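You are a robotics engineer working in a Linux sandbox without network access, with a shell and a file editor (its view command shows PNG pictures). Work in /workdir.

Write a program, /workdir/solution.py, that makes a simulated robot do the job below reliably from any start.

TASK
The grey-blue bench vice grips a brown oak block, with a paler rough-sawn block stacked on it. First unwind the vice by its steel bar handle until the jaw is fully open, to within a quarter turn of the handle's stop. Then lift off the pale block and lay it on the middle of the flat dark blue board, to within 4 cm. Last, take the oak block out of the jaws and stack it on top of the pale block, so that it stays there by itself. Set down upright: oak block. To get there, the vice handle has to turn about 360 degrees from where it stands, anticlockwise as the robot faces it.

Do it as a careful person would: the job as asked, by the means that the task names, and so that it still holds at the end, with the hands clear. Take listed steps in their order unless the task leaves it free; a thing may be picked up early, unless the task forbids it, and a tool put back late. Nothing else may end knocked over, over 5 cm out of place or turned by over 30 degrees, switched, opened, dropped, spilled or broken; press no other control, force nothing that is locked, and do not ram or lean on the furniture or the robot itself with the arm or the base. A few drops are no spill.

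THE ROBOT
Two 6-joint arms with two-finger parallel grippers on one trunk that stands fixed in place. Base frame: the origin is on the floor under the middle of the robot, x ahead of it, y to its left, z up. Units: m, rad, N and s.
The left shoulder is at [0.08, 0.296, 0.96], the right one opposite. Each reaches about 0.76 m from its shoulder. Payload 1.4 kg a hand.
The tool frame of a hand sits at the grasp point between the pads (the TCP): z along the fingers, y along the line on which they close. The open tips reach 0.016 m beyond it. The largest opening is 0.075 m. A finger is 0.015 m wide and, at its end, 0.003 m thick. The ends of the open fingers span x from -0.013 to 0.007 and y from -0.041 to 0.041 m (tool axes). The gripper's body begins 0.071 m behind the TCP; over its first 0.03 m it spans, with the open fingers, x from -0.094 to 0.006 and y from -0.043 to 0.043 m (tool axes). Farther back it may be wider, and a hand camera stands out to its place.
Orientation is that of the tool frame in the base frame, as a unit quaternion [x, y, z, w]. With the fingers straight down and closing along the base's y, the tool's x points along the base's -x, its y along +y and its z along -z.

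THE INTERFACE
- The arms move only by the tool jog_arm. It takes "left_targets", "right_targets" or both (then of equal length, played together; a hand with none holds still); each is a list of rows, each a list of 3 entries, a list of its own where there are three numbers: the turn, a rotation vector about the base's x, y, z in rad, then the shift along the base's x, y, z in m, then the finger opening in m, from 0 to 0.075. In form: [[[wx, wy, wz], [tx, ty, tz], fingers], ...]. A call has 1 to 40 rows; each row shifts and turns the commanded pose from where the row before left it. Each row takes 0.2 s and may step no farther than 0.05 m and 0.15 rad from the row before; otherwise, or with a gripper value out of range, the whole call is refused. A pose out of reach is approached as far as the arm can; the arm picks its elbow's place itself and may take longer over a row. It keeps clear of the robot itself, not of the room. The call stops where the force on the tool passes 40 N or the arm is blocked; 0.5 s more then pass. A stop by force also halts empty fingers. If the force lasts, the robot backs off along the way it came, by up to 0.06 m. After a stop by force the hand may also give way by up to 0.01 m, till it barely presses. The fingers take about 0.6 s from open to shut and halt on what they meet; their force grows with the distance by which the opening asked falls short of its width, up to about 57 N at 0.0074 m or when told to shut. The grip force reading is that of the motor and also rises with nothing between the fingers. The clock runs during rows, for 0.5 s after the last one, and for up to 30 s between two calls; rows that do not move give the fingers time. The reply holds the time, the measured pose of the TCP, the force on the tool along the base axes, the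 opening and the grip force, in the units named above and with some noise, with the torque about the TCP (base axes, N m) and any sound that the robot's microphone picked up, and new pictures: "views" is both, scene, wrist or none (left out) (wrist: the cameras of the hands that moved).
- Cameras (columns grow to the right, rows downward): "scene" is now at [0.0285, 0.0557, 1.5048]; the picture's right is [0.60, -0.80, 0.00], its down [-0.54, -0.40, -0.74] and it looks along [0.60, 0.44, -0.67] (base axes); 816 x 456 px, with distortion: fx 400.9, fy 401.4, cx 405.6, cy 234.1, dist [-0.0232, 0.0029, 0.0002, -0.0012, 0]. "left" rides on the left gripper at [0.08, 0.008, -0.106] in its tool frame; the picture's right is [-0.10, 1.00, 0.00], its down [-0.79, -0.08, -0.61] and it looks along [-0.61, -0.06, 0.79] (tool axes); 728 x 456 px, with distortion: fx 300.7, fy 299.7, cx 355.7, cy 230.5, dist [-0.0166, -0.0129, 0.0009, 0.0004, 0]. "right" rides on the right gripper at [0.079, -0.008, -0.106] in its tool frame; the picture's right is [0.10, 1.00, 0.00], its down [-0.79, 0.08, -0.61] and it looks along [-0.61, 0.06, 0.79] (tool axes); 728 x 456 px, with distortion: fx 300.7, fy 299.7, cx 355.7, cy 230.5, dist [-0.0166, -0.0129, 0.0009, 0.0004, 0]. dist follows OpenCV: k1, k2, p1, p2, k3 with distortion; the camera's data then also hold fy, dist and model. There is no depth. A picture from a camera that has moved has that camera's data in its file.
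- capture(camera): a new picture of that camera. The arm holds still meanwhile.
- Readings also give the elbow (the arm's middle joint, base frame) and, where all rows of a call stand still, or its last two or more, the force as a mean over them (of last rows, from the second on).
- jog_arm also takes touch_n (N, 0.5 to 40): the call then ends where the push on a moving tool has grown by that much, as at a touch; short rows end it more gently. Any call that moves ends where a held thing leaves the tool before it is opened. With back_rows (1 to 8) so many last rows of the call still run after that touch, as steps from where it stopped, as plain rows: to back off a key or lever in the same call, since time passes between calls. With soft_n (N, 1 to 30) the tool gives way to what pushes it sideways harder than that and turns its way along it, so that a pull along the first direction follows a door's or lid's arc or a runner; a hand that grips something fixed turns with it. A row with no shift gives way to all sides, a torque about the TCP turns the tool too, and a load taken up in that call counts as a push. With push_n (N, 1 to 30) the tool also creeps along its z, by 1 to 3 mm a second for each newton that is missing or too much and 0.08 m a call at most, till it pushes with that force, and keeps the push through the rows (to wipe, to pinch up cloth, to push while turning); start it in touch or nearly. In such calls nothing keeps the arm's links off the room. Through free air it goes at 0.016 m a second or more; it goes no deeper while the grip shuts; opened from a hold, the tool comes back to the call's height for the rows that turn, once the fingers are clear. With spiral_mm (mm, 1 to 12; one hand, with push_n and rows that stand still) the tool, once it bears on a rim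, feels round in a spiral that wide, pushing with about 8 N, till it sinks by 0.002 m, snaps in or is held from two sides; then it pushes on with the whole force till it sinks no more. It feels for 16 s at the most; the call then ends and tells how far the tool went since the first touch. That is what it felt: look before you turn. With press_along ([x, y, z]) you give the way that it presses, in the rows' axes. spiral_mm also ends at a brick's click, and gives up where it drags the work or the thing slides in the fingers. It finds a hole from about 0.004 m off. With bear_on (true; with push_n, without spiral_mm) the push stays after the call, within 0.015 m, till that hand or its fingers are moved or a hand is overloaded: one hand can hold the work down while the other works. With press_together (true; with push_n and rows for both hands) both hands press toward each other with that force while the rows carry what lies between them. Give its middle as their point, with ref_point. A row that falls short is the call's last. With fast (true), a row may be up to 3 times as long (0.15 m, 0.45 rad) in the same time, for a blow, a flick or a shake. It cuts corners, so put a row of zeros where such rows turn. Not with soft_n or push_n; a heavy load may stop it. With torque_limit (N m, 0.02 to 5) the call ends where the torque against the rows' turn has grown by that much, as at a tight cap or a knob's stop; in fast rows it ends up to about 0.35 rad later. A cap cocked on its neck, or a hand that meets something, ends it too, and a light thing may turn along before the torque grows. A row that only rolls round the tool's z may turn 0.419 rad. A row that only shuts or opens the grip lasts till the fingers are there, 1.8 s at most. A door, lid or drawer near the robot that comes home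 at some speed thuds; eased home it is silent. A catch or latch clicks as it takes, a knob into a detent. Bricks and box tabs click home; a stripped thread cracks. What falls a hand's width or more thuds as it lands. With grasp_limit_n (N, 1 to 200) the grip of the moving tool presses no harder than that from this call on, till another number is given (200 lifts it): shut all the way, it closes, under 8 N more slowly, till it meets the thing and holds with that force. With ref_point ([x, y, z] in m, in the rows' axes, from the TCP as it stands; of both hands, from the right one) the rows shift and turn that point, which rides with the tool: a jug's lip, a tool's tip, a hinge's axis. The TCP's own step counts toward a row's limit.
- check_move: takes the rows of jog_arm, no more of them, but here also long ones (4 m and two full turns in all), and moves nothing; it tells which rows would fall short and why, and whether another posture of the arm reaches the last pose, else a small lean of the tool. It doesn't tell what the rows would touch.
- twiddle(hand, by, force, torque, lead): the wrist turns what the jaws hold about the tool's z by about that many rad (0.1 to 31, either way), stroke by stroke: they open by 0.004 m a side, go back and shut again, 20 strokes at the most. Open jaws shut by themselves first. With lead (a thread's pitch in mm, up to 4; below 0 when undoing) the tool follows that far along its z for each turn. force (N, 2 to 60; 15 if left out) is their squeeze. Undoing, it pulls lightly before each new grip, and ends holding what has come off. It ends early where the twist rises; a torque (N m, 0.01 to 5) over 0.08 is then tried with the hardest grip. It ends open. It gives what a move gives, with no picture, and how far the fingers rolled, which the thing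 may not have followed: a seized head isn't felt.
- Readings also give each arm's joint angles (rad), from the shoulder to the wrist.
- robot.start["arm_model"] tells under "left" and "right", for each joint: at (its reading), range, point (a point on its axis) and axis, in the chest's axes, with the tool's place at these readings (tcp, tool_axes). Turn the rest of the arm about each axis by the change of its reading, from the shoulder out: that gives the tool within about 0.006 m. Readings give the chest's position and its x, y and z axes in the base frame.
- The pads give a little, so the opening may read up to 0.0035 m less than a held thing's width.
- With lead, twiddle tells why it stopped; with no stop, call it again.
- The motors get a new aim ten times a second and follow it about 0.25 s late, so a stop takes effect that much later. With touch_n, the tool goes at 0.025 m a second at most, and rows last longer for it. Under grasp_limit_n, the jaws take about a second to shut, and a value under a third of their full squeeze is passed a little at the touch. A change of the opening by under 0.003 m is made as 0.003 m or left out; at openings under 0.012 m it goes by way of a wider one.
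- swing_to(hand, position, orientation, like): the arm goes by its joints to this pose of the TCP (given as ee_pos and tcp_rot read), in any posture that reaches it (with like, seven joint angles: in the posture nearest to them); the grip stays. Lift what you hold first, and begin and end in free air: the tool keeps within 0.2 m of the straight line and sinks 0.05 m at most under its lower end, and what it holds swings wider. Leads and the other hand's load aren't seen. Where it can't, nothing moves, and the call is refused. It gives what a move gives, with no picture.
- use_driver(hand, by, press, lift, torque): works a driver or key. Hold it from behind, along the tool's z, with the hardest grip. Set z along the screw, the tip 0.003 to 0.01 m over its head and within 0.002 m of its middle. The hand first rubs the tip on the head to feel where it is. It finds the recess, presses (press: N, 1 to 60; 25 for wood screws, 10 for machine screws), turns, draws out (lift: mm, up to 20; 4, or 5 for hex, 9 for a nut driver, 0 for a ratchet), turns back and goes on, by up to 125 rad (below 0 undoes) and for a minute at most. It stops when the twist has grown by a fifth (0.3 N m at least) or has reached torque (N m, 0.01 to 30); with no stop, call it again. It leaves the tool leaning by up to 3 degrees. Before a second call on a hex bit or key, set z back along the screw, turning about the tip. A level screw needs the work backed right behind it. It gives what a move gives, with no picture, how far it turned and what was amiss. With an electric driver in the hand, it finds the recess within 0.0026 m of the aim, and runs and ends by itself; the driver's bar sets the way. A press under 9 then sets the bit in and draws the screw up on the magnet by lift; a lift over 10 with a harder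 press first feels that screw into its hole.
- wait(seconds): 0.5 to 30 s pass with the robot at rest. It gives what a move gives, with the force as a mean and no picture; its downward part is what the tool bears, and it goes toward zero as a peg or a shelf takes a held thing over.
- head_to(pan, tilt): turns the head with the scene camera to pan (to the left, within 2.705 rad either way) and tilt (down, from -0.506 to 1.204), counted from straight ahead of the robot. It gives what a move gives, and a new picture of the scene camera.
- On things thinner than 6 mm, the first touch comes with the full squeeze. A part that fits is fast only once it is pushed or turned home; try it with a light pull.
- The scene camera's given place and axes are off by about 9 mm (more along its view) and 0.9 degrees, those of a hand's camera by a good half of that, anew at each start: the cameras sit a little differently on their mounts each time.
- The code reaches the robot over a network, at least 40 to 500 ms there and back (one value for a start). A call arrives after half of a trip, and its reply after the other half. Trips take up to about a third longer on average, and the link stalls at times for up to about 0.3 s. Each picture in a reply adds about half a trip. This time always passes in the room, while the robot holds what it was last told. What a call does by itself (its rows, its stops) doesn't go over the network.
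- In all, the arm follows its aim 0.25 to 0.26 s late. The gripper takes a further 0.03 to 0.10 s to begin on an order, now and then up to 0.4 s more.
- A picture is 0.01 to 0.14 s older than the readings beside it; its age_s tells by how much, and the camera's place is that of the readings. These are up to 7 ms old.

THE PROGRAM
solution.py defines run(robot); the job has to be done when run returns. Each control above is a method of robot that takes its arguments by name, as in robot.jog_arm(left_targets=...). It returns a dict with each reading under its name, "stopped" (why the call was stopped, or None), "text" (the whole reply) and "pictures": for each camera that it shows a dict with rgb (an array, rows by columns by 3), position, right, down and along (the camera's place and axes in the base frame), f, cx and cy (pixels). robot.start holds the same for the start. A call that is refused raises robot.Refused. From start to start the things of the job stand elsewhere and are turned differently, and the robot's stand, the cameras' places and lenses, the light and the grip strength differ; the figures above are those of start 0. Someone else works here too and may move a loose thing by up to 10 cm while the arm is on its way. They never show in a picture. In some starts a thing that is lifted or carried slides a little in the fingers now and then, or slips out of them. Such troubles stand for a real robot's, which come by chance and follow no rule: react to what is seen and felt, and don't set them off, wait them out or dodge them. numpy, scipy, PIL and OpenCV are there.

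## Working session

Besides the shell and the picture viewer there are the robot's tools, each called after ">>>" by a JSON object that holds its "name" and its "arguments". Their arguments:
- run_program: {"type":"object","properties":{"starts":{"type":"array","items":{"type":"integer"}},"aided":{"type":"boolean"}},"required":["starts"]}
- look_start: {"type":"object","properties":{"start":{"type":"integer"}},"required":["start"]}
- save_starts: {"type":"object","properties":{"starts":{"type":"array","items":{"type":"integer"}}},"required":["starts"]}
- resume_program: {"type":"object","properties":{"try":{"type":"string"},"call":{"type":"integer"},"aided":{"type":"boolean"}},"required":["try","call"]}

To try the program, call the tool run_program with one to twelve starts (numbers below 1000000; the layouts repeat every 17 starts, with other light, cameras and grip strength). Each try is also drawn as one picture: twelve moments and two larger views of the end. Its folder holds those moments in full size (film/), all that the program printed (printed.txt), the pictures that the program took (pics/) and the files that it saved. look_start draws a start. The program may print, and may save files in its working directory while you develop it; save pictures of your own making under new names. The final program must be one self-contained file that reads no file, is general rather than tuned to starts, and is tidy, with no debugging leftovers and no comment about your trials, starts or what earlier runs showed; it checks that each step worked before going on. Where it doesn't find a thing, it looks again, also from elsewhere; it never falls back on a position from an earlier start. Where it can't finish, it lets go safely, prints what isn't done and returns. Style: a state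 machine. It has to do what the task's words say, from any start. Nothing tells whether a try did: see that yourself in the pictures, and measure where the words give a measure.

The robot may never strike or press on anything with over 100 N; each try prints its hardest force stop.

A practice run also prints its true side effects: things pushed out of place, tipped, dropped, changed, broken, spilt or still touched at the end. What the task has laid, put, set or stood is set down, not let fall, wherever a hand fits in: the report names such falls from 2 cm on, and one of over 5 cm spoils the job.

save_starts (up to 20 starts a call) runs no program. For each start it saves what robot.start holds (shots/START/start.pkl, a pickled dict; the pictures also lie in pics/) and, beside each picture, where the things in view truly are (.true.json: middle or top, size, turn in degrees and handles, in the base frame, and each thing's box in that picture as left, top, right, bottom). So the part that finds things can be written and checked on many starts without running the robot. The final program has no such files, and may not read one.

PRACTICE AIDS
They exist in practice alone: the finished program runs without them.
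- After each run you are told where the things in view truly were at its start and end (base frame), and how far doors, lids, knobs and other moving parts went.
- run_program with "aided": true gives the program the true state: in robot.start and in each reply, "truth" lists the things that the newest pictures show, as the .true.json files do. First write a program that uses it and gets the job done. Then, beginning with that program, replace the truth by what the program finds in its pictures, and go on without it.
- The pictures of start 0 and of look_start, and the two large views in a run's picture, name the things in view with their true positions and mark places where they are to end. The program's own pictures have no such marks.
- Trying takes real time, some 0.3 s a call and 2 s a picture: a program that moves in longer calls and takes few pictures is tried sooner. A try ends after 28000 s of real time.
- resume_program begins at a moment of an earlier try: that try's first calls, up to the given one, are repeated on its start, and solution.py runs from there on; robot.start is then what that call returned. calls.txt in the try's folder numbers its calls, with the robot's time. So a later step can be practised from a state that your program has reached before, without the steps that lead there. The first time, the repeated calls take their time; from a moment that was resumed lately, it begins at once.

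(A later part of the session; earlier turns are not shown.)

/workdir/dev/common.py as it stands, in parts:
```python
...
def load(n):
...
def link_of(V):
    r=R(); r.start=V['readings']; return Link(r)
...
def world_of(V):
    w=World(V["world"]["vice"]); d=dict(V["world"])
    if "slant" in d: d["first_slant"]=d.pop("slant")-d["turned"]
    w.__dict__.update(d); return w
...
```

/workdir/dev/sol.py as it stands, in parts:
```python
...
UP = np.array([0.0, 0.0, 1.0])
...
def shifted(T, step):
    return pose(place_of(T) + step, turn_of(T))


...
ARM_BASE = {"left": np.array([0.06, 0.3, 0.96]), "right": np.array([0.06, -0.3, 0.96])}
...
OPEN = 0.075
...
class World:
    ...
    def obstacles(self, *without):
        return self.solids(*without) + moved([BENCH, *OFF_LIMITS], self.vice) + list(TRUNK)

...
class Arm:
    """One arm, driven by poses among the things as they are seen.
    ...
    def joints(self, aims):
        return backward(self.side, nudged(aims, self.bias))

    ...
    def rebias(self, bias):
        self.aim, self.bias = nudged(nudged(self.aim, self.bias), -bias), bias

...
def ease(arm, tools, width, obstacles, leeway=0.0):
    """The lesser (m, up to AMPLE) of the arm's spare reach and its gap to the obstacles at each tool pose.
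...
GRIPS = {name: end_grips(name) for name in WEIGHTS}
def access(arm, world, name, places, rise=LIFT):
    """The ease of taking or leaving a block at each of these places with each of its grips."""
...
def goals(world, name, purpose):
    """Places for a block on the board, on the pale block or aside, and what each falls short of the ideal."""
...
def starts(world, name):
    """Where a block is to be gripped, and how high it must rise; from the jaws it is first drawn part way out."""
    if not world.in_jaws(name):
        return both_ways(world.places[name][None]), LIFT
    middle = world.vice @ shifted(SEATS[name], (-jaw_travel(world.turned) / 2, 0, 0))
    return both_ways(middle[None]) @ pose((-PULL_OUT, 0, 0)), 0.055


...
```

```bash
cd /workdir; cat src/5_arm.py; cat dev/harness.py dev/common.py dev/plans.py dev/show.py dev/ed.py dev/build.sh; ls runs
```

```text
# ---------------------------------------------------------------- driving the arms

STIFFNESS = np.array([80.0, 80.0, 80.0, 10.0, 10.0, 10.0])
FRICTION = np.array([0.003, 0.009, 0.005, 0.007, 0.006, 0.004])
PARKED = {"left": np.array([1.1, -0.35, 1.35, 0.9, 0.0, 0.0]), "right": np.array([-0.4, -0.35, 1.35, 0.9, 0.0, 0.0])}


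class Trouble(Exception):
    """A step did not work."""


class Link:
    """The robot and its latest readings."""

    def __init__(self, robot):
        self.robot, self.readings = robot, dict(robot.start)
        self.fingers = {side: Fit(pose()) for side in ARM_BASE}

    def call(self, control, **arguments):
        try:
            reply = getattr(self.robot, control)(**arguments)
        except self.robot.Refused as refusal:
            raise Trouble(f"{control} was refused: {refusal}") from refusal
        self.readings.update(reply)
        return reply

    def tool(self, side):
        return pose(self.readings[f"{side}_ee_pos"], Rotation.from_quat(self.readings[f"{side}_tcp_rot"]).as_matrix())

    def width(self, side):
        return self.readings[f"{side}_width"]

    def find_fingers(self, side, picture):
        """A hand's camera sits a little off its given place; where it sees the open fingers tells by how much."""
        view, tool = View(picture), self.tool(side)
        wires = moved(finger_wires(self.width(side)), tool)
        seen = fit(view, wires, view.eye, np.full(6, 0.006), blurs=(12, 6, 3), tries=4)
        if seen.found > max(0.6, self.fingers[side].found):
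            self.fingers[side] = replace(seen, motion=inverse(tool) @ seen.motion @ tool)

    def view(self, camera, picture=None):
        picture = picture or self.call("capture", camera=camera)["pictures"][camera]
        if camera != "scene":
            tool, width = self.tool(camera), self.width(camera)
            if self.fingers[camera].found < 0.85 and width > OPEN - 0.005:
                self.find_fingers(camera, picture)
            correction = tool @ inverse(tool @ self.fingers[camera].motion)
            return View(picture, hand_outlines(tool, width, 0.0015), correction)
        screens = []
        for side in ARM_BASE:
            screens += hand_outlines(self.tool(side), self.width(side), 0.008)
            screens += [solid.corners(0.003) for solid in arm_solids(side, self.tool(side))]
        return View(picture, screens)


class Arm:
    """One arm, driven by poses among the things as they are seen.

    bias is how far its readings lie from that. The soft joints are commanded ahead by lead to overcome their
    friction, and braced against the weight that the hand bears at load_point; trim takes out what error remains.
    """

    def __init__(self, link, side):
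        self.link, self.side = link, side
        self.bias, self.opening, self.weight, self.load_point = np.zeros(6), OPEN, 0.0, np.zeros(3)
        self.sighted = self.adrift = False
        self.anchor()

    @property
    def tool(self):
        return nudged(self.link.tool(self.side), -self.bias)

    @property
    def width(self):
        return self.link.width(self.side)

    def joints(self, aims):
        return backward(self.side, nudged(aims, self.bias))

    def at_joints(self, q):
        return nudged(forward(self.side, q)[0], -self.bias)

    def anchor(self):
        """After a stop the robot counts its rows from where the hand is."""
        self.command, self.aim = self.link.tool(self.side), self.tool
        self.lead, self.trim = np.zeros(6), np.zeros(6)

    def come_to(self):
        """The hand moves on a little after a stop; once it is free, it shows where the command has stayed."""
        if self.adrift:
            self.anchor()
            self.adrift = False

    def rebias(self, bias):
        self.aim, self.bias = nudged(nudged(self.aim, self.bias), -bias), bias

    def lead_on(self, step):
        self.lead = np.clip(self.lead + 3.0 * step, -FRICTION, FRICTION)
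        return self.lead

    def commands(self, aims, weights):
        leads = [self.lead_on(step) for step in np.diff(self.joints(np.array([self.aim, *aims]))[0], axis=0)]
        q = backward(self.side, nudged(aims, self.bias + self.trim))[0] + leads
        height = lambda angles: apply(forward(self.side, angles)[0], [self.load_point])[..., 0, 2]
        lever = (height(q[:, None] + 1e-4 * np.eye(6)) - height(q)[:, None]) / 1e-4
        return forward(self.side, np.clip(q + weights[:, None] * lever / STIFFNESS, JOINT_LOW, JOINT_HIGH))[0]

    def follow(self, aims, opening=None, weight=None, **limits):
        """Run through these poses; returns why the robot stopped short, or None."""
        aims = np.asarray(aims)
        weights = np.linspace(self.weight, self.weight if weight is None else weight, len(aims) + 1)[1:]
        commands = polyline([self.command, *self.commands(aims, weights)], 0.045, 0.14)
        self.aim, self.weight, self.opening = aims[-1], weights[-1], self.opening if opening is None else opening
        for part in np.array_split(commands, -(-len(commands) // 40)):
            steps = [step_between(first, second) for first, second in zip([self.command, *part], part)]
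            rows = [[step[3:].tolist(), step[:3].tolist(), self.opening] for step in steps]
            reply = self.link.call("jog_arm", **{f"{self.side}_targets": rows}, **limits)
            self.command = part[-1]
            if reply["stopped"] or "out of reach" in reply["text"]:
                self.anchor()
                self.adrift = True
                return reply["stopped"] or "out of reach"
        return None

    def run(self, aims, **changes):
        stopped = self.follow(aims, **changes)
        if stopped:
            raise Trouble(f"the {self.side} arm stopped: {stopped}")

    def move(self, aim, step=0.015, **changes):
        self.run(line(self.aim, aim, step, 5 * step), **changes)

    def hold(self, rows=1, **changes):
        self.run([self.aim] * rows, **changes)

    def settle(self, tolerance=0.003):
        """Trim the command until the readings agree with the aim, unless something holds the hand back."""
        wanted = self.joints(self.aim)[0]
        for last in (False, False, False, True):
            error = step_between(self.tool, self.at_joints(wanted))
            if np.linalg.norm(error[:3]) < tolerance and np.linalg.norm(error[3:]) < rad(1.5):
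                return True
            if last or -unit(error[:3]) @ self.link.readings[f"{self.side}_ft_force"] > 12.0:
                return False
            most = np.repeat([0.018, rad(3)], 3)
            self.trim = np.clip(self.trim + 0.7 * error, -most, most)
            self.lead_on((wanted - self.joints(self.tool)[0]) / 2)
            self.hold(2)

    def relax(self):
        """Take the strain out of the arm by aiming at where the hand is."""
        self.aim, self.lead, self.trim = self.tool, np.zeros(6), np.zeros(6)
        self.follow([self.aim])

    def grips(self, width):
        return abs(self.width - width) < 0.006


# ================================================================ dev harness (not part of the solution)
import pickle as _pk, sys as _sys, time as _time, traceback as _tb, copy as _copy
np.set_printoptions(precision=4, suppress=True, linewidth=200)
_LOG = {"views": [], "fits": [], "calls": [], "states": []}
_TRUE = {}
_NAMES = {"rough sawn block": "pale", "oak block": "oak", "door blank offcut": "board", "vice handle": "handle"}
_JOB = []
def _truth(rep):
    for x in rep.get("truth") or []:
        if x["name"] in _NAMES: _TRUE[_NAMES[x["name"]]] = x
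def _tline():
    o = []
    for n in ("pale", "oak", "board"):
        if n in _TRUE: t = _TRUE[n]; o.append(f"{n}{t['centre']}y{t['yaw']:.0f}t{t['tilt']}")
    if "handle" in _TRUE: o.append(f"h{_TRUE['handle']['now']}")
    return " ".join(o)
_call0 = Link.call
def _call(self, control, **a):
    rep = _call0(self, control, **a); _truth(rep)
    chain = "/".join(f.name for f in _tb.extract_stack()[:-1] if f.name not in ("run", "step", "_step", "follow", "<module>", "_run0", "_view", "_run_code", "_run_module_as_main"))
    chain = "/".join(chain.split("/")[-3:])
    s = f"  #{len(_LOG['calls'])+1} {control} {chain}"
    if control == "jog_arm":
        side = "left" if "left_targets" in a else "right"; arm = [x for x in _JOB[0].arms if x.side == side][0]
        e = step_between(arm.aim, arm.tool); r = self.readings
        s += f" {side[0]} n={len(a[side+'_targets'])} t={r['time_s']} p={place_of(arm.tool)} e={(e[:3]*1000).round()} {np.degrees(e[3:]).round()} w={arm.width} g={r[side+'_grasp_force']} F={r[side+'_ft_force']} M={r[side+'_moment']} m={arm.joints(arm.aim)[1]*1000:.0f}"
        ex = [l for l in rep["text"].split("\n") if not l.startswith(("left_", "right_", "chest", "head", "time_s", "stops so far", "left joints", "right joints"))]
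        if ex or rep["stopped"]: s += f"\n      !! {rep['stopped']} {ex}"
    print(s)
    _LOG["calls"].append((control, a, {k: v for k, v in rep.items() if k != "pictures"}))
    return rep
Link.call = _call
_view0 = Link.view
def _view(self, camera, picture=None):
    picture = picture or self.call("capture", camera=camera)["pictures"][camera]
    v = _view0(self, camera, picture); v.id = len(_LOG["views"]); j = _JOB[0]
    _LOG["views"].append(dict(camera=camera, fingers={s: f.__dict__ for s, f in self.fingers.items()}, pic={k: x for k, x in picture.items() if k != "rgb"}, jpg=cv2.imencode(".png", picture["rgb"])[1],
        readings={k: x for k, x in self.readings.items() if k != "pictures"}, truth=_copy.deepcopy(_TRUE), call=len(_LOG["calls"]), state=_LOG["states"][-1],
        world=_copy.deepcopy(j.world.__dict__) if j.world else None, bias={a.side: a.bias.copy() for a in j.arms},
        move={k: (x.side if k == "arm" else _copy.deepcopy(x)) for k, x in j.move.__dict__.items()} if j.move else None))
    if _TRUE: print("      truth", _tline())
    return v
Link.view = _view
_fit0 = fit
def fit(view, solids, pivot, spread, others=(), blurs=(4, 2, 1), **kw):
    view.id = getattr(view, "id", len(_LOG["views"]))
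    f = _fit0(view, solids, pivot, spread, others, blurs, **kw)
    who = [x.name for x in _tb.extract_stack()[:-1] if x.name not in ("best_fit", "sight", "<listcomp>", "<genexpr>")][-1]
    T = f.motion @ solids[0].frame; view.id = getattr(view, 'id', len(_LOG['views'])); s = f"      fit v{view.id} {who} "
    if len(solids) == 1:
        n = {"navy": "board"}.get(solids[0].colour, solids[0].colour)
        s += f"{n} {place_of(T)} y{np.degrees(heading(T)):.1f} t{np.degrees(tilt(T)):.1f}"
        if n in _TRUE: s += f" -true={((place_of(T) - _TRUE[n]['centre']) * 1000).round()}"
    d = np.r_[apply(f.motion, [pivot])[0] - pivot, spin_between(pose(), f.motion)]
    print(s + f" moved={(d[:3]*1000).round()} {np.degrees(d[3:]).round(1)} found={f.found:.2f} col={f.colour:.2f} n={f.edges} merit={f.merit:.2f}")
    _LOG["fits"].append(dict(view=view.id, who=who, solids=[x.__dict__ for x in solids], pivot=pivot, spread=spread, others=[x.__dict__ for x in others], blurs=blurs, result=f.__dict__))
    return f
_step0 = Job.step
def _step(self, state):
    if not _JOB: _JOB.append(self)
    _LOG["states"].append(state.name); t = _time.process_time()
    print("==", state.name)
    nxt = _step0(self, state); w = self.world
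    if w: print(f"   -> {nxt.name} cpu={_time.process_time()-t:.1f} turned={np.degrees(w.turned):.0f} slant={np.degrees(w.slant):.0f}", " ".join(f"{a.side[0]}bias={(a.bias[:3]*1000).round()}{np.degrees(a.bias[3:]).round(1)}" for a in self.arms))
    if nxt is State.PICK:
        m = self.move; g = m.held
        print(f"   MOVE {m.name} {m.arm.side} {m.purpose} d={-g[0,3]:.3f} h={g[2,3]:.3f} pitch={np.degrees(np.arcsin(-g[2,2])):.0f} goal={place_of(m.goal)} y{np.degrees(heading(m.goal)):.0f}")
    return nxt
Job.step = _step
_run0 = run
def run(robot):
    _truth(robot.start); _JOB.clear(); _TRUE.clear(); _truth(robot.start)
    for v in _LOG.values(): v.clear()
    try: _run0(robot)
    except Exception: _tb.print_exc(file=_sys.stdout)
    finally:
        _pk.dump(_LOG, open("log.pkl", "wb"))
        print(" " * 1500, "STATES", " ".join(s[:3] for s in _LOG["states"]), "| troubles:", [t[:60] for t in _JOB[0].troubles[:5]], len(_JOB[0].troubles), "| undone:", _JOB[0].undone)
import sys,time,json,pickle,os; sys.path.insert(0,'/workdir/dev')
from viz import Canvas,sheet
from lay import LAY
from sol import *
np.set_printoptions(precision=3,suppress=True,linewidth=200)
def tool_of(r,h): return pose(r[h+'_ee_pos'],Rotation.from_quat(r[h+'_tcp_rot']).as_matrix())
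def screens(r,cam):
    if cam!='scene': return hand_outlines(tool_of(r,cam),r[cam+'_width'],.003)
    return [c for h in ARM_BASE for c in hand_outlines(tool_of(r,h),r[h+'_width'],.008)+[s.corners(.01) for s in arm_solids(h,tool_of(r,h))]]
def start(i): return pickle.load(open(f'/workdir/shots/{i}/start.pkl','rb'))
def true_vice(i): L=LAY[i%17]; return flat(np.r_[L['oak'][:2],.9],L['yaw'])
import glob
def load(n):
    n,st=(str(n).split('_')+['*'])[:2]
    d=glob.glob(f'/workdir/runs/{int(n):03d}_start{st}')[0]; L=pickle.load(open(d+'/log.pkl','rb')); L['dir']=d
    if 'fingers' not in L['views'][0]:
        if not os.path.exists(d+'/fingers.pkl'):
            r=R(); r.start=start(int(d.split('start')[-1])); k=Link(r)
            for s in ARM_BASE: k.find_fingers(s,r.start['pictures'][s])
            pickle.dump({s:f.__dict__ for s,f in k.fingers.items()},open(d+'/fingers.pkl','wb'))
        for V in L['views']: V['fingers']=pickle.load(open(d+'/fingers.pkl','rb'))
    return L
def picture(V): return dict(V['pic'],rgb=cv2.imdecode(V['jpg'],cv2.IMREAD_COLOR))
class R: pass
def link_of(V):
    r=R(); r.start=V['readings']; return Link(r)
def view_of(V):
    k=link_of(V)
    if V.get('fingers'): k.fingers={s:Fit(**dict(f,found=1.)) for s,f in V['fingers'].items()}
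    return k.view(V['camera'],picture(V))
def world_of(V):
    w=World(V["world"]["vice"]); d=dict(V["world"])
    if "slant" in d: d["first_slant"]=d.pop("slant")-d["turned"]
    w.__dict__.update(d); return w
def draw_solid(c,s,col=(0,255,0)):
    from viz import boxedges
    c.edges(boxedges(-s.half,s.half),place_of(s.frame),turn_of(s.frame),col)
def canvas(V,roi=None,k=2):
    p=picture(V); p={k_:(np.array(x) if isinstance(x,list) else x) for k_,x in p.items()}
    if V['camera']!='scene':
        F=view_of(V).frame; p.update(position=F[:3,3],right=F[:3,0],down=F[:3,1],along=F[:3,2])
    return Canvas(p,roi,k)
import sys; sys.path.insert(0,'/workdir/dev')
from common import *
class R: pass
def setup(i):
    r=R(); r.start=start(i); link=Link(r); arms=[Arm(link,s) for s in ARM_BASE]
    L=LAY[i%17]; w=World(true_vice(i)); w.places['board']=flat(L['board'],L['byaw']); w.turned=2*np.pi
    return w,arms
def desc(w,m):
    g=m.grip; goal=inverse(w.vice)@m.goal; T=m.goal@g; S=m.start@g
    e0=ease(m.arm,np.array([S,m.start@m.standoff,shifted(S,LIFT*UP)]),OPEN,w.obstacles(m.name)); e1=ease(m.arm,np.array([T,m.goal@m.standoff,shifted(T,LIFT*UP)]),OPEN,w.obstacles(m.name))
    off=np.linalg.norm(place_of(m.goal-w.places['board' if m.purpose=='lay' else 'pale'])[:2]) if m.purpose!='aside' else 0
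    return f"{m.name:4s} {m.arm.side:5s} {m.purpose:5s} d={abs(g[0,3]):.3f} h={g[2,3]:.3f} pitch={np.degrees(np.arcsin(-g[2,2])):.0f} goal uv={place_of(goal)[:2]} yaw={np.degrees(np.arctan2(T[1,2],T[0,2])):.0f} off={off:.3f} ease {(e0*1000).round()} {(e1*1000).round()}"
if __name__=='__main__':
  for i in map(int,sys.argv[1:]):
    w,arms=setup(i); print('layout',i)
    for name,purpose in(('pale','lay'),('oak','stack')):
        for k in range(3):
            t=time.time(); m=plan_move(w,arms,name,purpose)
            if m is None: print('   NONE',name); break
            s=desc(w,m); t1=time.time()
            wo,P=carrying_way(w,m,shifted(m.start,LIFT*UP)); s+=f' way {wo*1000:.1f} z {np.array(P)[:,2,3]}'
            print('  ',s,f'{t1-t:.1f}s {time.time()-t1:.1f}s',flush=True); w.places[name]=m.goal
            if m.purpose!='aside': break
import sys,glob,re
n,st=(sys.argv[1].split('_')+['*'])[:2]; n=int(n); a=int(sys.argv[2]) if len(sys.argv)>2 else 0; b=int(sys.argv[3]) if len(sys.argv)>3 else 10**6
f=glob.glob(f'/workdir/runs/{n:03d}_start{st}/printed.txt')[0]; k=0; prev=''; pend=[]
def flush():
    global pend
    if pend:
        best=sorted(pend,key=lambda l:-float(l.split('merit=')[1])); print(best[0]+(f'  (+{len(pend)-1} next {[l.split("merit=")[1] for l in best[1:3]]})' if len(pend)>1 else ''))
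    pend=[]
for l in open(f):
    l=l.rstrip(); m=re.match(r'  #(\d+)',l)
    if m: k=int(m[1])
    if not a<=k<=b: continue
    l=re.sub(r'(?<=\d)\.(?=[ \]])','',l); l=re.sub(r'\s+',' ',l).replace('[ ','[').replace(' ]',']').replace('jog_arm ','').replace('-0 ','0 ').replace('-0]','0]')
    l=re.sub(r'(\d\.\d{3})\d',r'\1',l)
    if l.startswith(' fit') and (' search ' in l or 'find_vice' in l):
        if pend and pend[0].split()[1:4]!=l.split()[1:4] and 'find_vice' not in l: flush()
        pend.append(l); continue
    flush()
    if l.startswith(' truth'):
        if l==prev: continue
        prev=l
    if '!!' in l: l=l[:150]
    if 'STATES' in l: l=l[:400]
    if '-v' not in sys.argv and re.match(r' #\d+ ',l): l=re.sub(r' g=\S+| M=\[.*?\]','',l) if 'unwind ' not in l else l
    print(l)
flush()
def sub(path,a,b):
    path='/workdir/src/'+{'1':'1_geom','2':'2_shapes','3':'3_vision','4':'4_world','5':'5_arm','6':'6_plan','7':'7_job'}[path]+'.py' if len(path)==1 else path
    s=open(path).read(); assert s.count(a)==1,(path,s.count(a),a); open(path,'w').write(s.replace(a,b))
def between(path,a,b,new):
    path='/workdir/src/'+{'1':'1_geom','2':'2_shapes','3':'3_vision','4':'4_world','5':'5_arm','6':'6_plan','7':'7_job'}[path]+'.py' if len(path)==1 else path
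    s=open(path).read(); assert s.count(a)==1,(path,s.count(a),a); i=s.index(a); j=s.index(b,i+1) if b else len(s)
    open(path,'w').write(s[:i]+new+s[j:])
#!/bin/bash
# build.sh [final]
cd /workdir/src; cat $(ls [0-9]_*.py) > /workdir/dev/sol.py
if [ "$1" = final ]; then cp /workdir/dev/sol.py /workdir/solution.py; elif [ "$1" = dev ]; then cat /workdir/dev/sol.py /workdir/dev/harness.py > /workdir/solution.py; fi
002_start0
003_start0
004_start0
005_start0
006_start0
007_start1
007_start14
007_start15
007_start3
007_start6
007_start7
008_start15
008_start2
008_start6
008_start7
```

```bash
cd /workdir; python dev/show.py 8_6 | awk '/== ASSESS/{c++} c>=1' | head -120 | cut -c1-230; cat dev/lay.py | head -40
```

```text
== ASSESS
 #35 assess/park/travel l n=33 t=117.6 p=[0.216 0.584 1.241] e=[3 1 -2] [-1 0 0] w=0.074 F=[1.7, -0.6, -0.2] m=77
 #36 capture assess
 truth pale[0.62, -0.02, 1.052]y90t0 oak[0.622, -0.02, 0.995]y90t0 board[0.835, 0.219, 0.909]y54t0 h1.4
 fit v5 search board [0.838 0.220 0.891] y53.8 t0.9 -true=[3 2 -18] moved=[1 0 0] [-0.6 0.6 0] found=0.96 col=0.62 n=105 merit=0.59
 fit v5 search oak [0.632 -0.019 0.978] y90.8 t0.2 -true=[11 0 -17] moved=[6 1 0] [-0.2 0 0.3] found=0.96 col=0.89 n=61 merit=0.69
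 fit v5 search pale [0.631 -0.019 1.035] y0.2 t0.4 -true=[12 1 -17] moved=[5 2 0] [-0.3 0.2 -0.3] found=0.99 col=0.84 n=103 merit=0.76
 -> PICK cpu=7.9 turned=371 slant=371 lbias=[-10 -2 28][-2.8 -0.9 -2] rbias=[-10 -2 28][0 0 0]
 MOVE pale left lay d=0.072 h=0.011 pitch=30 goal=[0.811 0.220 0.923] y0
== PICK
 #37 pick/travel l n=26 t=132.1 p=[0.498 -0.019 1.078] e=[0 2 -1] [0 0 1] w=0.074 F=[-5.4, 7.3, -4.9] m=42
 #38 capture pick/take_bearings
 fit v6 take_bearings moved=[4 -3 1] [-0.3 0.2 -0.3] found=0.83 col=0.64 n=410 merit=0.50
 fit v6 <lambda> pale [0.625 -0.034 1.064] y-1.6 t3.7 -true=[6 -14 12] moved=[4 -1 -1] [-0.2 -0.9 0.1] found=0.88 col=0.32 n=81 merit=0.35
 fit v6 <lambda> pale [0.626 -0.034 1.064] y-1.7 t3.6 -true=[6 -14 12] moved=[4 -1 -1] [-0.2 -0.9 0.1] found=0.87 col=0.32 n=80 merit=0.34
 #39 pick/move l n=1 t=136.8 p=[0.497 -0.022 1.081] e=[-1 0 3] [-1 0 0] w=0.074 F=[-6.4, 5.4, -5.1] m=41
 #40 pick/settle/hold l n=2 t=138.1 p=[0.499 -0.021 1.077] e=[1 0 -1] [0 0 1] w=0.074 F=[-1.9, 2.4, -1.1] m=41
 #41 pick/grip/move l n=7 t=140.4 p=[0.554 -0.020 1.043] e=[0 1 -2] [0 0 0] w=0.074 F=[-3.9, 3.4, -0.5] m=30
 #42 pick/grip/hold l n=1 t=142.2 p=[0.557 -0.022 1.045] e=[2 -1 -1] [0 0 0] w=0.045 F=[2.1, -2.9, 3.5] m=30
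 #43 pick/hold l n=4 t=143.9 p=[0.558 -0.022 1.047] e=[3 -1 1] [0 -1 0] w=0.045 F=[0.2, -1.7, -0.7] m=30
 #44 pick/move l n=6 t=146.0 p=[0.556 -0.021 1.078] e=[1 0 3] [0 -1 0] w=0.045 F=[-7.6, 7.1, -6.3] m=13
 -> CARRY cpu=4.7 turned=371 slant=371 lbias=[-2 -6 25][-3.3 -1.6 -2.1] rbias=[-2 -6 25][0 0 0]
== CARRY
 #45 carry l n=40 t=155.1 p=[0.745 0.219 0.969] e=[4 -1 6] [0 -1 0] w=0.044 F=[-12.3, 0.0, -3.1] m=10
 #46 carry/settle/hold l n=2 t=156.4 p=[0.742 0.219 0.953] e=[1 0 -10] [0 1 0] w=0.044 F=[7.7, -1.7, -1.0] m=10
 #47 carry/settle/hold l n=2 t=157.7 p=[0.741 0.219 0.959] e=[0 0 -4] [0 1 0] w=0.044 F=[-2.7, -0.2, -3.3] m=10
 #48 carry/settle/hold l n=2 t=159.0 p=[0.742 0.22 0.963] e=[1 0 0] [0 0 0] w=0.044 F=[11.1, -2.3, 1.0] m=10
 #49 capture carry
 truth pale[0.803, 0.211, 0.959]y91t4 oak[0.622, -0.02, 0.995]y90t0 board[0.835, 0.219, 0.909]y54t0 h1.4
 #50 capture carry
 fit v8 see_held pale [0.806 0.210 0.949] y1.7 t0.3 -true=[4 0 -10] moved=[-5 -10 -4] [0.2 -0.3 1.8] found=0.72 col=0.58 n=44 merit=0.28
 fit v8 search board [0.841 0.222 0.891] y54.0 t0.3 -true=[6 3 -18] moved=[3 1 0] [0.2 0.2 0.2] found=0.91 col=0.31 n=64 merit=0.34
 -> PLACE cpu=1.1 turned=371 slant=371 lbias=[-2 -6 25][-3.3 -1.6 -2.1] rbias=[-2 -6 25][0 0 0]
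== PLACE
 #51 place/move l n=2 t=162.2 p=[0.746 0.232 0.982] e=[0 0 15] [0 -2 0] w=0.044 F=[-16.1, 0.9, -4.9] m=4
 #52 place/settle/hold l n=2 t=163.5 p=[0.745 0.232 0.966] e=[-1 0 -1] [0 1 0] w=0.044 F=[-13.6, 1.3, -4.1] m=4
 #53 place/move l n=7 t=165.8 p=[0.754 0.230 0.946] e=[7 -1 9] [0 -2 0] w=0.044 F=[17.2, -1.6, 1.2] m=14
 #54 place/set_down/hold l n=5 t=167.7 p=[0.753 0.231 0.944] e=[6 0 7] [0 -2 0] w=0.044 F=[8.1, -1.3, 1.8] m=14
 #55 place/set_down/move l n=3 t=169.2 p=[0.753 0.232 0.940] e=[6 0 11] [0 -2 0] w=0.044 F=[8.7, -1.3, 2.5] m=17
 #56 place/set_down/move l n=3 t=170.7 p=[0.752 0.232 0.939] e=[6 1 18] [0 -3 0] w=0.044 F=[8.6, -0.9, 4.3] m=19
 #57 capture place
 truth pale[0.816, 0.221, 0.943]y88t3 oak[0.622, -0.02, 0.995]y90t0 board[0.835, 0.219, 0.909]y54t0 h1.4
 #58 capture place
 fit v10 see_held pale [0.817 0.222 0.923] y-1.0 t0.2 -true=[1 1 -20] moved=[0 1 0] [-0.1 -0.1 -0.6] found=0.84 col=0.58 n=49 merit=0.38
 #59 place/let_go/relax l n=1 t=173.7 p=[0.751 0.231 0.941] e=[-2 -1 1] [0 1 0] w=0.044 F=[-14.7, 0.7, -2.6] m=17
 #60 place/let_go/hold l n=1 t=175.0 p=[0.752 0.231 0.945] e=[-1 -1 6] [-1 0 0] w=0.074 F=[-8.4, 0.4, -0.9] m=17
 #61 place/let_go l n=7 t=177.2 p=[0.696 0.235 0.965] e=[1 1 -4] [-1 0 1] w=0.074 F=[8.0, -0.5, 0.1] m=61
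 -> ASSESS cpu=0.8 turned=371 slant=371 lbias=[-2 -6 25][-3.3 -1.6 -2.1] rbias=[-2 -6 25][0 0 0]
== ASSESS
 #62 assess/park/travel l n=28 t=183.8 p=[0.205 0.585 1.249] e=[0 -3 3] [0 -1 0] w=0.074 F=[2.3, 0.9, 4.1] m=77
 #63 capture assess
 truth pale[0.815, 0.222, 0.941]y88t0 oak[0.622, -0.02, 0.995]y90t0 board[0.835, 0.219, 0.909]y54t0 h1.4
 fit v11 search board [0.839 0.220 0.890] y53.7 t0.8 -true=[4 2 -18] moved=[1 0 0] [-0.6 0.6 -0.2] found=0.95 col=0.52 n=95 merit=0.52
 fit v11 search oak [0.632 -0.019 0.978] y90.9 t0.2 -true=[11 0 -17] moved=[6 1 0] [-0.2 -0.1 0.4] found=0.89 col=0.85 n=71 merit=0.59
 fit v11 search pale [0.82 0.223 0.923] y-1.0 t0.3 -true=[5 1 -18] moved=[3 1 0] [-0.1 0.2 0] found=0.96 col=0.71 n=85 merit=0.62
assess: no grip on the oak block gets it to its place
 -> RECOVER cpu=1.6 turned=361 slant=361 lbias=[-2 -6 25][-3.3 -1.6 -2.1] rbias=[-2 -6 25][0 0 0]
== RECOVER
 -> ASSESS cpu=0.0 turned=361 slant=361 lbias=[-2 -6 25][-3.3 -1.6 -2.1] rbias=[-2 -6 25][0 0 0]
== ASSESS
 #64 capture assess
 fit v12 search board [0.839 0.220 0.890] y53.9 t0.8 -true=[5 2 -19] moved=[0 0 0] [-0.6 0.5 0.2] found=0.96 col=0.51 n=95 merit=0.52
 fit v12 search oak [0.632 -0.019 0.978] y90.9 t0.2 -true=[11 0 -17] moved=[6 1 0] [-0.2 -0.1 0.4] found=0.91 col=0.85 n=71 merit=0.61
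 fit v12 search pale [0.820 0.223 0.923] y-1.0 t0.3 -true=[6 2 -18] moved=[1 0 0] [-0.1 0.2 0] found=0.93 col=0.71 n=85 merit=0.58
assess: no grip on the oak block gets it to its place
 -> RECOVER cpu=1.9 turned=371 slant=371 lbias=[-2 -6 25][-3.3 -1.6 -2.1] rbias=[-2 -6 25][0 0 0]
== RECOVER
 -> ASSESS cpu=0.0 turned=371 slant=371 lbias=[-2 -6 25][-3.3 -1.6 -2.1] rbias=[-2 -6 25][0 0 0]
== ASSESS
 #65 capture assess
 fit v13 search board [0.839 0.221 0.889] y54.0 t0.8 -true=[5 2 -19] moved=[0 0 0] [-0.6 0.4 0.1] found=0.97 col=0.51 n=95 merit=0.53
 fit v13 search oak [0.632 -0.019 0.977] y90.9 t0.2 -true=[11 1 -17] moved=[6 2 0] [-0.2 -0.1 0.5] found=0.91 col=0.85 n=71 merit=0.60
 fit v13 search pale [0.820 0.223 0.923] y-1.0 t0.3 -true=[6 2 -18] moved=[0 0 0] [-0.1 0.2 0] found=0.94 col=0.71 n=85 merit=0.60
assess: no grip on the oak block gets it to its place
 -> RECOVER cpu=1.9 turned=371 slant=371 lbias=[-2 -6 25][-3.3 -1.6 -2.1] rbias=[-2 -6 25][0 0 0]
== RECOVER
 -> ASSESS cpu=0.0 turned=371 slant=371 lbias=[-2 -6 25][-3.3 -1.6 -2.1] rbias=[-2 -6 25][0 0 0]
== ASSESS
 #66 capture assess
 fit v14 search board [0.840 0.221 0.889] y53.9 t0.8 -true=[5 2 -19] moved=[0 0 0] [-0.7 0.4 -0.1] found=0.96 col=0.52 n=95 merit=0.52
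 fit v14 search oak [0.632 -0.019 0.978] y90.9 t0.3 -true=[11 0 -17] moved=[6 1 0] [-0.3 -0.1 0.4] found=0.92 col=0.85 n=71 merit=0.62
 fit v14 search pale [0.821 0.223 0.923] y-1.0 t0.3 -true=[6 2 -18] moved=[0 0 0] [-0.1 0.3 0] found=0.93 col=0.71 n=85 merit=0.58
assess: no grip on the oak block gets it to its place
 -> RECOVER cpu=1.8 turned=371 slant=371 lbias=[-2 -6 25][-3.3 -1.6 -2.1] rbias=[-2 -6 25][0 0 0]
== RECOVER
 -> ASSESS cpu=0.0 turned=371 slant=371 lbias=[-2 -6 25][-3.3 -1.6 -2.1] rbias=[-2 -6 25][0 0 0]
== ASSESS
 #67 capture assess
 fit v15 search board [0.840 0.221 0.889] y53.8 t0.7 -true=[6 2 -20] moved=[1 0 0] [-0.6 0.4 -0.1] found=0.96 col=0.52 n=95 merit=0.53
 fit v15 search oak [0.632 -0.019 0.978] y90.8 t0.3 -true=[11 0 -17] moved=[6 1 0] [-0.2 -0.1 0.4] found=0.91 col=0.85 n=71 merit=0.61
 fit v15 search pale [0.821 0.223 0.922] y-1.0 t0.3 -true=[6 2 -18] moved=[0 0 0] [-0.1 0.3 0] found=0.93 col=0.71 n=85 merit=0.58
assess: no grip on the oak block gets it to its place
 -> RECOVER cpu=1.9 turned=371 slant=371 lbias=[-2 -6 25][-3.3 -1.6 -2.1] rbias=[-2 -6 25][0 0 0]
== RECOVER
 -> ASSESS cpu=0.0 turned=371 slant=371 lbias=[-2 -6 25][-3.3 -1.6 -2.1] rbias=[-2 -6 25][0 0 0]
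== ASSESS
 #68 capture assess
 fit v16 search board [0.841 0.221 0.888] y53.9 t0.7 -true=[6 2 -20] moved=[0 0 0] [-0.6 0.4 0.1] found=0.96 col=0.52 n=95 merit=0.53
 fit v16 search oak [0.632 -0.019 0.978] y90.8 t0.3 -true=[11 0 -17] moved=[6 1 0] [-0.2 -0.1 0.4] found=0.90 col=0.85 n=71 merit=0.60
 fit v16 search pale [0.821 0.223 0.922] y-1.0 t0.2 -true=[6 2 -18] moved=[0 0 0] [-0.1 0.2 0] found=0.93 col=0.70 n=85 merit=0.58
assess: no grip on the oak block gets it to its place
 -> RECOVER cpu=1.9 turned=371 slant=371 lbias=[-2 -6 25][-3.3 -1.6 -2.1] rbias=[-2 -6 25][0 0 0]
== RECOVER
 -> ASSESS cpu=0.0 turned=371 slant=371 lbias=[-2 -6 25][-3.3 -1.6 -2.1] rbias=[-2 -6 25][0 0 0]
== ASSESS
 #69 capture assess
 fit v17 search board [0.842 0.221 0.888] y54.0 t0.7 -true=[7 3 -20] moved=[1 0 0] [-0.5 0.5 0] found=0.96 col=0.54 n=95 merit=0.54
 fit v17 search oak [0.632 -0.019 0.978] y90.8 t0.3 -true=[11 0 -17] moved=[6 1 0] [-0.3 -0.1 0.3] found=0.91 col=0.84 n=71 merit=0.60
 fit v17 search pale [0.821 0.223 0.922] y-1.0 t0.3 -true=[6 2 -18] moved=[0 0 0] [-0.1 0.2 0] found=0.94 col=0.71 n=85 merit=0.59
assess: no grip on the oak block gets it to its place
 -> RECOVER cpu=1.9 turned=371 slant=371 lbias=[-2 -6 25][-3.3 -1.6 -2.1] rbias=[-2 -6 25][0 0 0]
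== RECOVER
 -> ASSESS cpu=0.0 turned=371 slant=371 lbias=[-2 -6 25][-3.3 -1.6 -2.1] rbias=[-2 -6 25][0 0 0]
== ASSESS
 #70 capture assess
 fit v18 search board [0.842 0.221 0.888] y54.0 t0.7 -true=[7 3 -21] moved=[0 0 0] [-0.6 0.4 0] found=0.96 col=0.52 n=95 merit=0.53
 fit v18 search oak [0.632 -0.019 0.978] y90.9 t0.2 -true=[11 0 -17] moved=[6 1 0] [-0.2 -0.1 0.4] found=0.91 col=0.85 n=71 merit=0.60
 fit v18 search pale [0.821 0.223 0.922] y-1.0 t0.2 -true=[7 2 -18] moved=[0 0 0] [-0.1 0.2 0] found=0.92 col=0.71 n=85 merit=0.57
assess: no grip on the oak block gets it to its place
 -> RECOVER cpu=1.8 turned=371 slant=371 lbias=[-2 -6 25][-3.3 -1.6 -2.1] rbias=[-2 -6 25][0 0 0]
import json,numpy as np
LAY=[]
for i in range(17):
    t={x['name']:x for x in json.load(open(f'/workdir/shots/{i}/pics/000_scene.true.json'))['things']}
    LAY.append(dict(i=i,oak=np.array(t['oak block']['centre']),pale=np.array(t['rough sawn block']['centre']),hub=np.array(t['vice handle']['centre']),yaw=np.radians(t['oak block']['yaw']-90),board=np.array(t['door blank offcut']['centre']),byaw=np.radians(t['door blank offcut']['yaw'])))
```

```bash
cd /workdir; ls runs/008_start6 runs/008_start6/film | head -40
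```

```text
runs/008_start6:
calls.txt
film
film.png
log.pkl
pics
printed.txt
solution.py

runs/008_start6/film:
00_0s.png
01_27s.png
02_49s.png
03_78s.png
04_104s.png
05_132s.png
06_155s.png
07_172s.png
08_186s.png
09_194s.png
10_201s.png
11_206s.png
```

View /workdir/runs/008_start6/film.png

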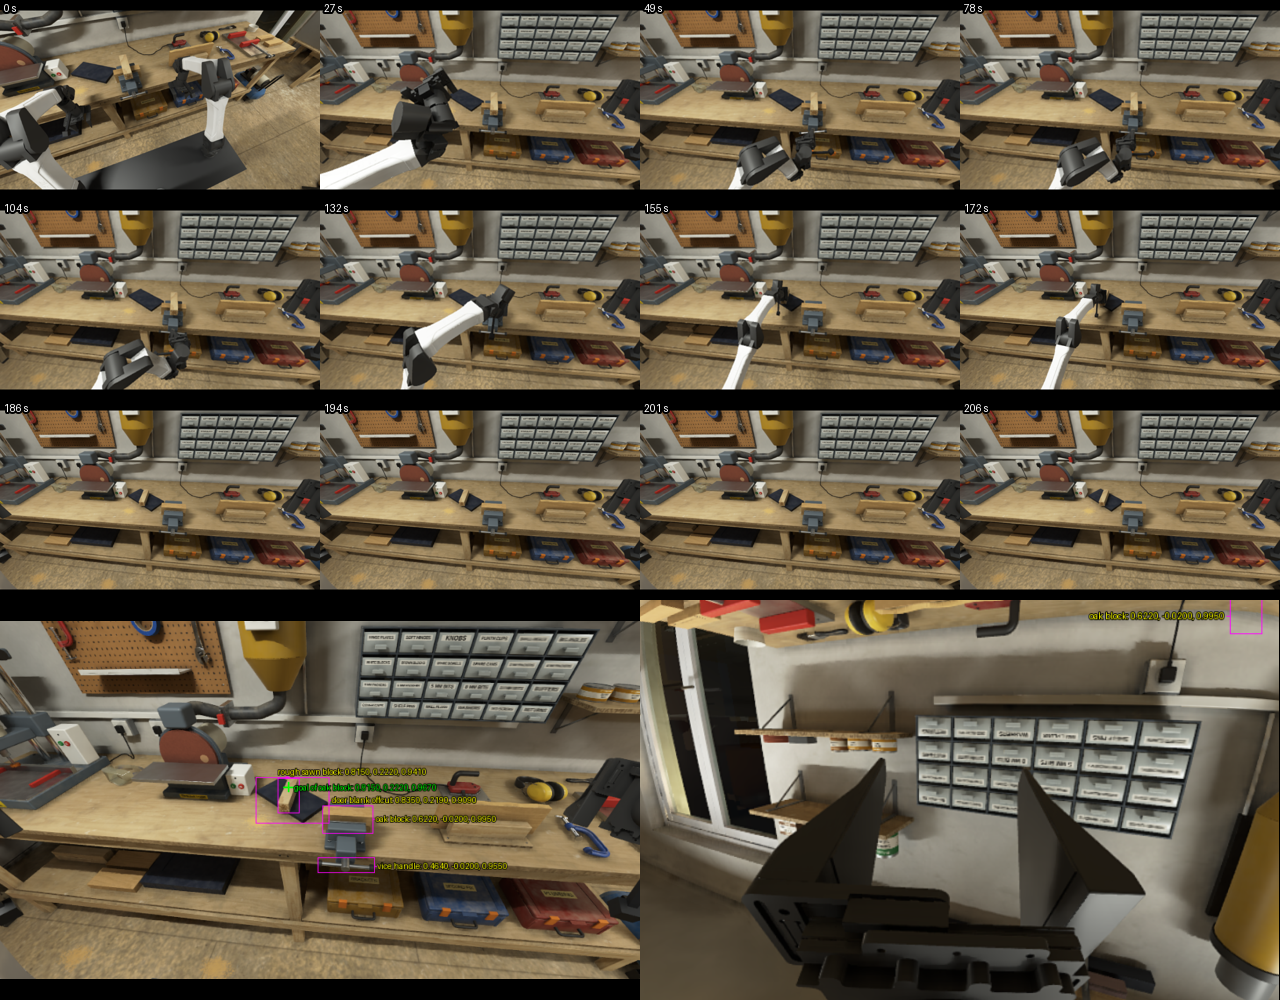

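```bash
cd /workdir; sed -i 's/g=m.grip; goal/g=m.held; goal/' dev/plans.py; cat > /tmp/p6.py <<'E'
import sys; sys.path.insert(0,'/workdir/dev')
from common import *
L=load('8_6'); V=L['views'][12]; w=world_of(V); link=link_of(V); arms=[Arm(link,s) for s in ARM_BASE]
for a in arms: a.rebias(V['bias'][a.side])
print(w.vice, w.places)
G=GRIPS['oak']
froms,rise=starts(w,'oak')
places,costs=goals(w,'oak','stack')
for a in arms:
    A=access(a,w,'oak',froms,rise); B=access(a,w,'oak',places)
    print(a.side)
    for g in range(len(G.tools)):
        T=G.tools[g]
        if A[:,g].max()>-0.005 or B[:,g].max()>-0.005: print(f"  d={-T[0,3]:.3f} h={T[2,3]:.3f} p={np.degrees(np.arcsin(-T[2,2])):.0f}", (A[:,g]*1000).round(), (B[:,g].max()*1000).round(), (a.joints(froms@T)[1]*1000).round())
E
python /tmp/p6.py
```

```text
[[ 1.    -0.009  0.     0.627]
 [ 0.009  1.     0.    -0.021]
 [ 0.     0.     1.     0.883]
 [ 0.     0.     0.     1.   ]] {'oak': array([[-0.009, -1.   ,  0.   ,  0.627],
       [ 1.   , -0.009,  0.   , -0.021],
       [ 0.   ,  0.   ,  1.   ,  0.978],
       [ 0.   ,  0.   ,  0.   ,  1.   ]]), 'board': array([[ 0.592, -0.806,  0.   ,  0.839],
       [ 0.806,  0.592,  0.   ,  0.221],
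       [ 0.   ,  0.   ,  1.   ,  0.891],
       [ 0.   ,  0.   ,  0.   ,  1.   ]]), 'pale': array([[ 1.   ,  0.017,  0.   ,  0.82 ],
       [-0.017,  1.   ,  0.   ,  0.223],
       [ 0.   ,  0.   ,  1.   ,  0.923],
       [ 0.   ,  0.   ,  0.   ,  1.   ]])}
left
  d=0.030 h=0.004 p=-0 [-373.  -70.] -4.0 [-324.   18.]
  d=0.030 h=0.004 p=5 [-372.  -57.] 6.0 [-322.   18.]
  d=0.030 h=0.004 p=10 [-369.  -40.] 17.0 [-319.    1.]
  d=0.030 h=0.004 p=15 [-365.  -43.] 20.0 [-314.  -20.]
  d=0.030 h=0.004 p=20 [-363.  -54.] 12.0 [-308.  -35.]
  d=0.030 h=0.018 p=-0 [-375.  -66.] 9.0 [-326.   18.]
  d=0.030 h=0.018 p=5 [-374.  -62.] 20.0 [-324.   18.]
  d=0.030 h=0.018 p=10 [-372.  -45.] 20.0 [-321.   -4.]
  d=0.030 h=0.018 p=15 [-368.  -48.] 20.0 [-317.  -25.]
  d=0.030 h=0.018 p=20 [-367.  -61.] 7.0 [-312.  -40.]
  d=0.053 h=0.004 p=-0 [-376.  -81.] -5.0 [-340.   13.]
  d=0.053 h=0.004 p=5 [-374.  -67.] 6.0 [-338.   12.]
  d=0.053 h=0.004 p=10 [-371.  -42.] 17.0 [-335.   -4.]
  d=0.053 h=0.004 p=15 [-366.  -43.] 20.0 [-330.  -24.]
  d=0.053 h=0.004 p=20 [-361.  -57.] 20.0 [-324.  -38.]
  d=0.053 h=0.004 p=25 [-354.  -69.] 16.0 [-317.  -48.]
  d=0.053 h=0.004 p=30 [-349.  -79.] -3.0 [-309.  -58.]
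  d=0.053 h=0.018 p=-0 [-377.  -78.] 9.0 [-342.   13.]
  d=0.053 h=0.018 p=5 [-376.  -71.] 20.0 [-340.   12.]
  d=0.053 h=0.018 p=10 [-374.  -47.] 20.0 [-337.   -8.]
  d=0.053 h=0.018 p=15 [-369.  -48.] 20.0 [-333.  -29.]
  d=0.053 h=0.018 p=20 [-364.  -64.] 20.0 [-327.  -43.]
  d=0.053 h=0.018 p=25 [-357.  -75.] 10.0 [-321.  -54.]
  d=0.065 h=0.004 p=-0 [-373.  -70.] -5.0 [-349.   10.]
  d=0.065 h=0.004 p=5 [-372.  -57.] 6.0 [-347.    9.]
  d=0.065 h=0.004 p=10 [-368.  -39.] 17.0 [-343.   -8.]
  d=0.065 h=0.004 p=15 [-364.  -46.] 20.0 [-339.  -28.]
  d=0.065 h=0.004 p=20 [-358.  -60.] 20.0 [-333.  -40.]
  d=0.065 h=0.004 p=25 [-355.  -70.] 20.0 [-325.  -50.]
  d=0.065 h=0.004 p=30 [-346.  -79.] 8.0 [-317.  -58.]
  d=0.065 h=0.018 p=-0 [-375.  -66.] 9.0 [-351.   10.]
  d=0.065 h=0.018 p=5 [-374.  -61.] 20.0 [-349.    9.]
  d=0.065 h=0.018 p=10 [-371.  -43.] 20.0 [-346.  -12.]
  d=0.065 h=0.018 p=15 [-367.  -52.] 20.0 [-341.  -33.]
  d=0.065 h=0.018 p=20 [-361.  -66.] 20.0 [-336.  -45.]
  d=0.065 h=0.018 p=25 [-358.  -77.] 20.0 [-329.  -55.]
  d=0.065 h=0.018 p=30 [-351.  -86.] 1.0 [-321.  -64.]
right
```

```bash
cd /workdir; cat > /tmp/p6.py <<'E'
import sys; sys.path.insert(0,'/workdir/dev')
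from common import *
L=load('8_6'); V=L['views'][12]; w=world_of(V); link=link_of(V); arms=[Arm(link,s) for s in ARM_BASE]
G=GRIPS['oak']
for mode in ('bias','true'):
  for a in arms: a.rebias(V['bias'][a.side] if mode=='bias' else np.r_[-0.005,0.001,0.017,0,0,0])
  froms,rise=starts(w,'oak')
  for a in arms:
    A=access(a,w,'oak',froms,rise)
    print(mode,a.side)
    for g in np.argsort(-A.max(0))[:6]:
        T=G.tools[g]; s=A[:,g].argmax(); t=froms[s]@T
        print(f"  s={s} d={-T[0,3]:.3f} h={T[2,3]:.3f} p={np.degrees(np.arcsin(-T[2,2])):.0f}", (A[s,g]*1000).round(), [round(1000*a.joints(x)[1]) for x in (t,shifted(t,rise*UP),froms[s]@G.standoffs[g])], a.joints(t)[0], (1000*ease(a,t[None],OPEN,w.obstacles('oak'),0.1)).round())
E
python /tmp/p6.py; python dev/plans.py 6
```

```text
bias left
  s=1 d=0.065 h=0.004 p=10 -39.0 [-8, -28, -59] [-0.13   1.251  0.24   0.919  1.413  0.862] [14.]
  s=1 d=0.030 h=0.004 p=10 -40.0 [1, -18, -60] [-0.191  1.221  0.342  0.626  1.368  0.636] [-44.]
  s=1 d=0.053 h=0.004 p=10 -42.0 [-4, -23, -62] [-0.151  1.258  0.24   0.823  1.399  0.771] [14.]
  s=1 d=0.030 h=0.004 p=15 -43.0 [-20, -41, -63] [-0.201  1.23   0.24   0.961  1.3    0.87 ] [-44.]
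  s=1 d=0.053 h=0.004 p=15 -43.0 [-24, -45, -63] [-0.162  1.222  0.24   1.088  1.324  0.993] [16.]
  s=1 d=0.065 h=0.018 p=10 -43.0 [-12, -33, -63] [-0.13   1.226  0.24   0.945  1.413  0.862] [20.]
bias right
  s=0 d=0.053 h=0.004 p=15 -67.0 [-48, -70, -87] [ 0.077  1.201  0.24   1.451 -1.3   -1.313] [16.]
  s=0 d=0.030 h=0.004 p=15 -67.0 [-39, -61, -87] [ 0.117  1.202  0.24   1.315 -1.288 -1.172] [-44.]
  s=0 d=0.065 h=0.004 p=10 -68.0 [-46, -67, -88] [ 0.043  1.224  0.24   1.484 -1.393 -1.374] [11.]
  s=0 d=0.030 h=0.004 p=10 -70.0 [-26, -47, -90] [ 0.105  1.225  0.24   1.176 -1.372 -1.062] [-44.]
  s=0 d=0.030 h=0.004 p=20 -71.0 [-49, -72, -91] [ 0.131  1.181  0.24   1.395 -1.202 -1.225] [-44.]
  s=0 d=0.053 h=0.004 p=10 -71.0 [-38, -59, -91] [ 0.065  1.223  0.24   1.372 -1.388 -1.259] [14.]
true left
  s=1 d=0.053 h=0.018 p=-0 6.0 [15, 15, -5] [-0.13   0.978  1.035 -0.443  1.432 -0.   ] [6.]
  s=1 d=0.065 h=0.018 p=-0 6.0 [12, 12, -4] [-0.109  0.971  1.05  -0.45   1.453 -0.   ] [6.]
  s=1 d=0.065 h=0.004 p=-0 -8.0 [12, 12, -4] [-0.109  0.987  1.076 -0.492  1.453 -0.   ] [-8.]
  s=1 d=0.053 h=0.004 p=-0 -8.0 [15, 15, -5] [-0.13   0.995  1.061 -0.485  1.432 -0.   ] [-8.]
  s=1 d=0.065 h=0.004 p=5 -12.0 [18, 0, -32] [-0.117  1.029  0.768  0.383  1.418  0.605] [3.]
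  s=1 d=0.030 h=0.004 p=5 -13.0 [22, 5, -33] [-0.178  1.024  0.822  0.165  1.365  0.432] [-44.]
true right
  s=0 d=0.053 h=0.004 p=15 -58.0 [-40, -61, -78] [ 0.089  1.212  0.24   1.399 -1.297 -1.27 ] [16.]
  s=0 d=0.030 h=0.004 p=15 -59.0 [-32, -54, -79] [ 0.129  1.214  0.24   1.265 -1.283 -1.132] [-44.]
  s=0 d=0.065 h=0.004 p=10 -60.0 [-36, -57, -80] [ 0.055  1.234  0.24   1.409 -1.39  -1.309] [14.]
  s=0 d=0.030 h=0.004 p=10 -61.0 [-17, -38, -81] [ 0.117  1.239  0.24   1.111 -1.365 -1.01 ] [-44.]
  s=0 d=0.053 h=0.004 p=10 -62.0 [-29, -49, -82] [ 0.077  1.234  0.24   1.299 -1.384 -1.197] [14.]
  s=0 d=0.030 h=0.004 p=20 -63.0 [-43, -65, -83] [ 0.143  1.193  0.24   1.355 -1.198 -1.193] [-44.]
layout 6
   pale left  lay   d=0.072 h=0.004 pitch=30 goal uv=[0.193 0.241] yaw=-6 off=0.020 ease [20. 20. 13.] [ 9. 20.  5.] way -4.5 z [1.083 1.083 1.083 0.971] 5.2s 0.2s
   oak  left  stack d=0.065 h=0.018 pitch=-0 goal uv=[0.193 0.241] yaw=-6 off=0.000 ease [ 6. -5. 11.] [ 9.  9. 20.] way -3.4 z [1.025 1.085 1.085 1.028] 1.5s 0.2s
```

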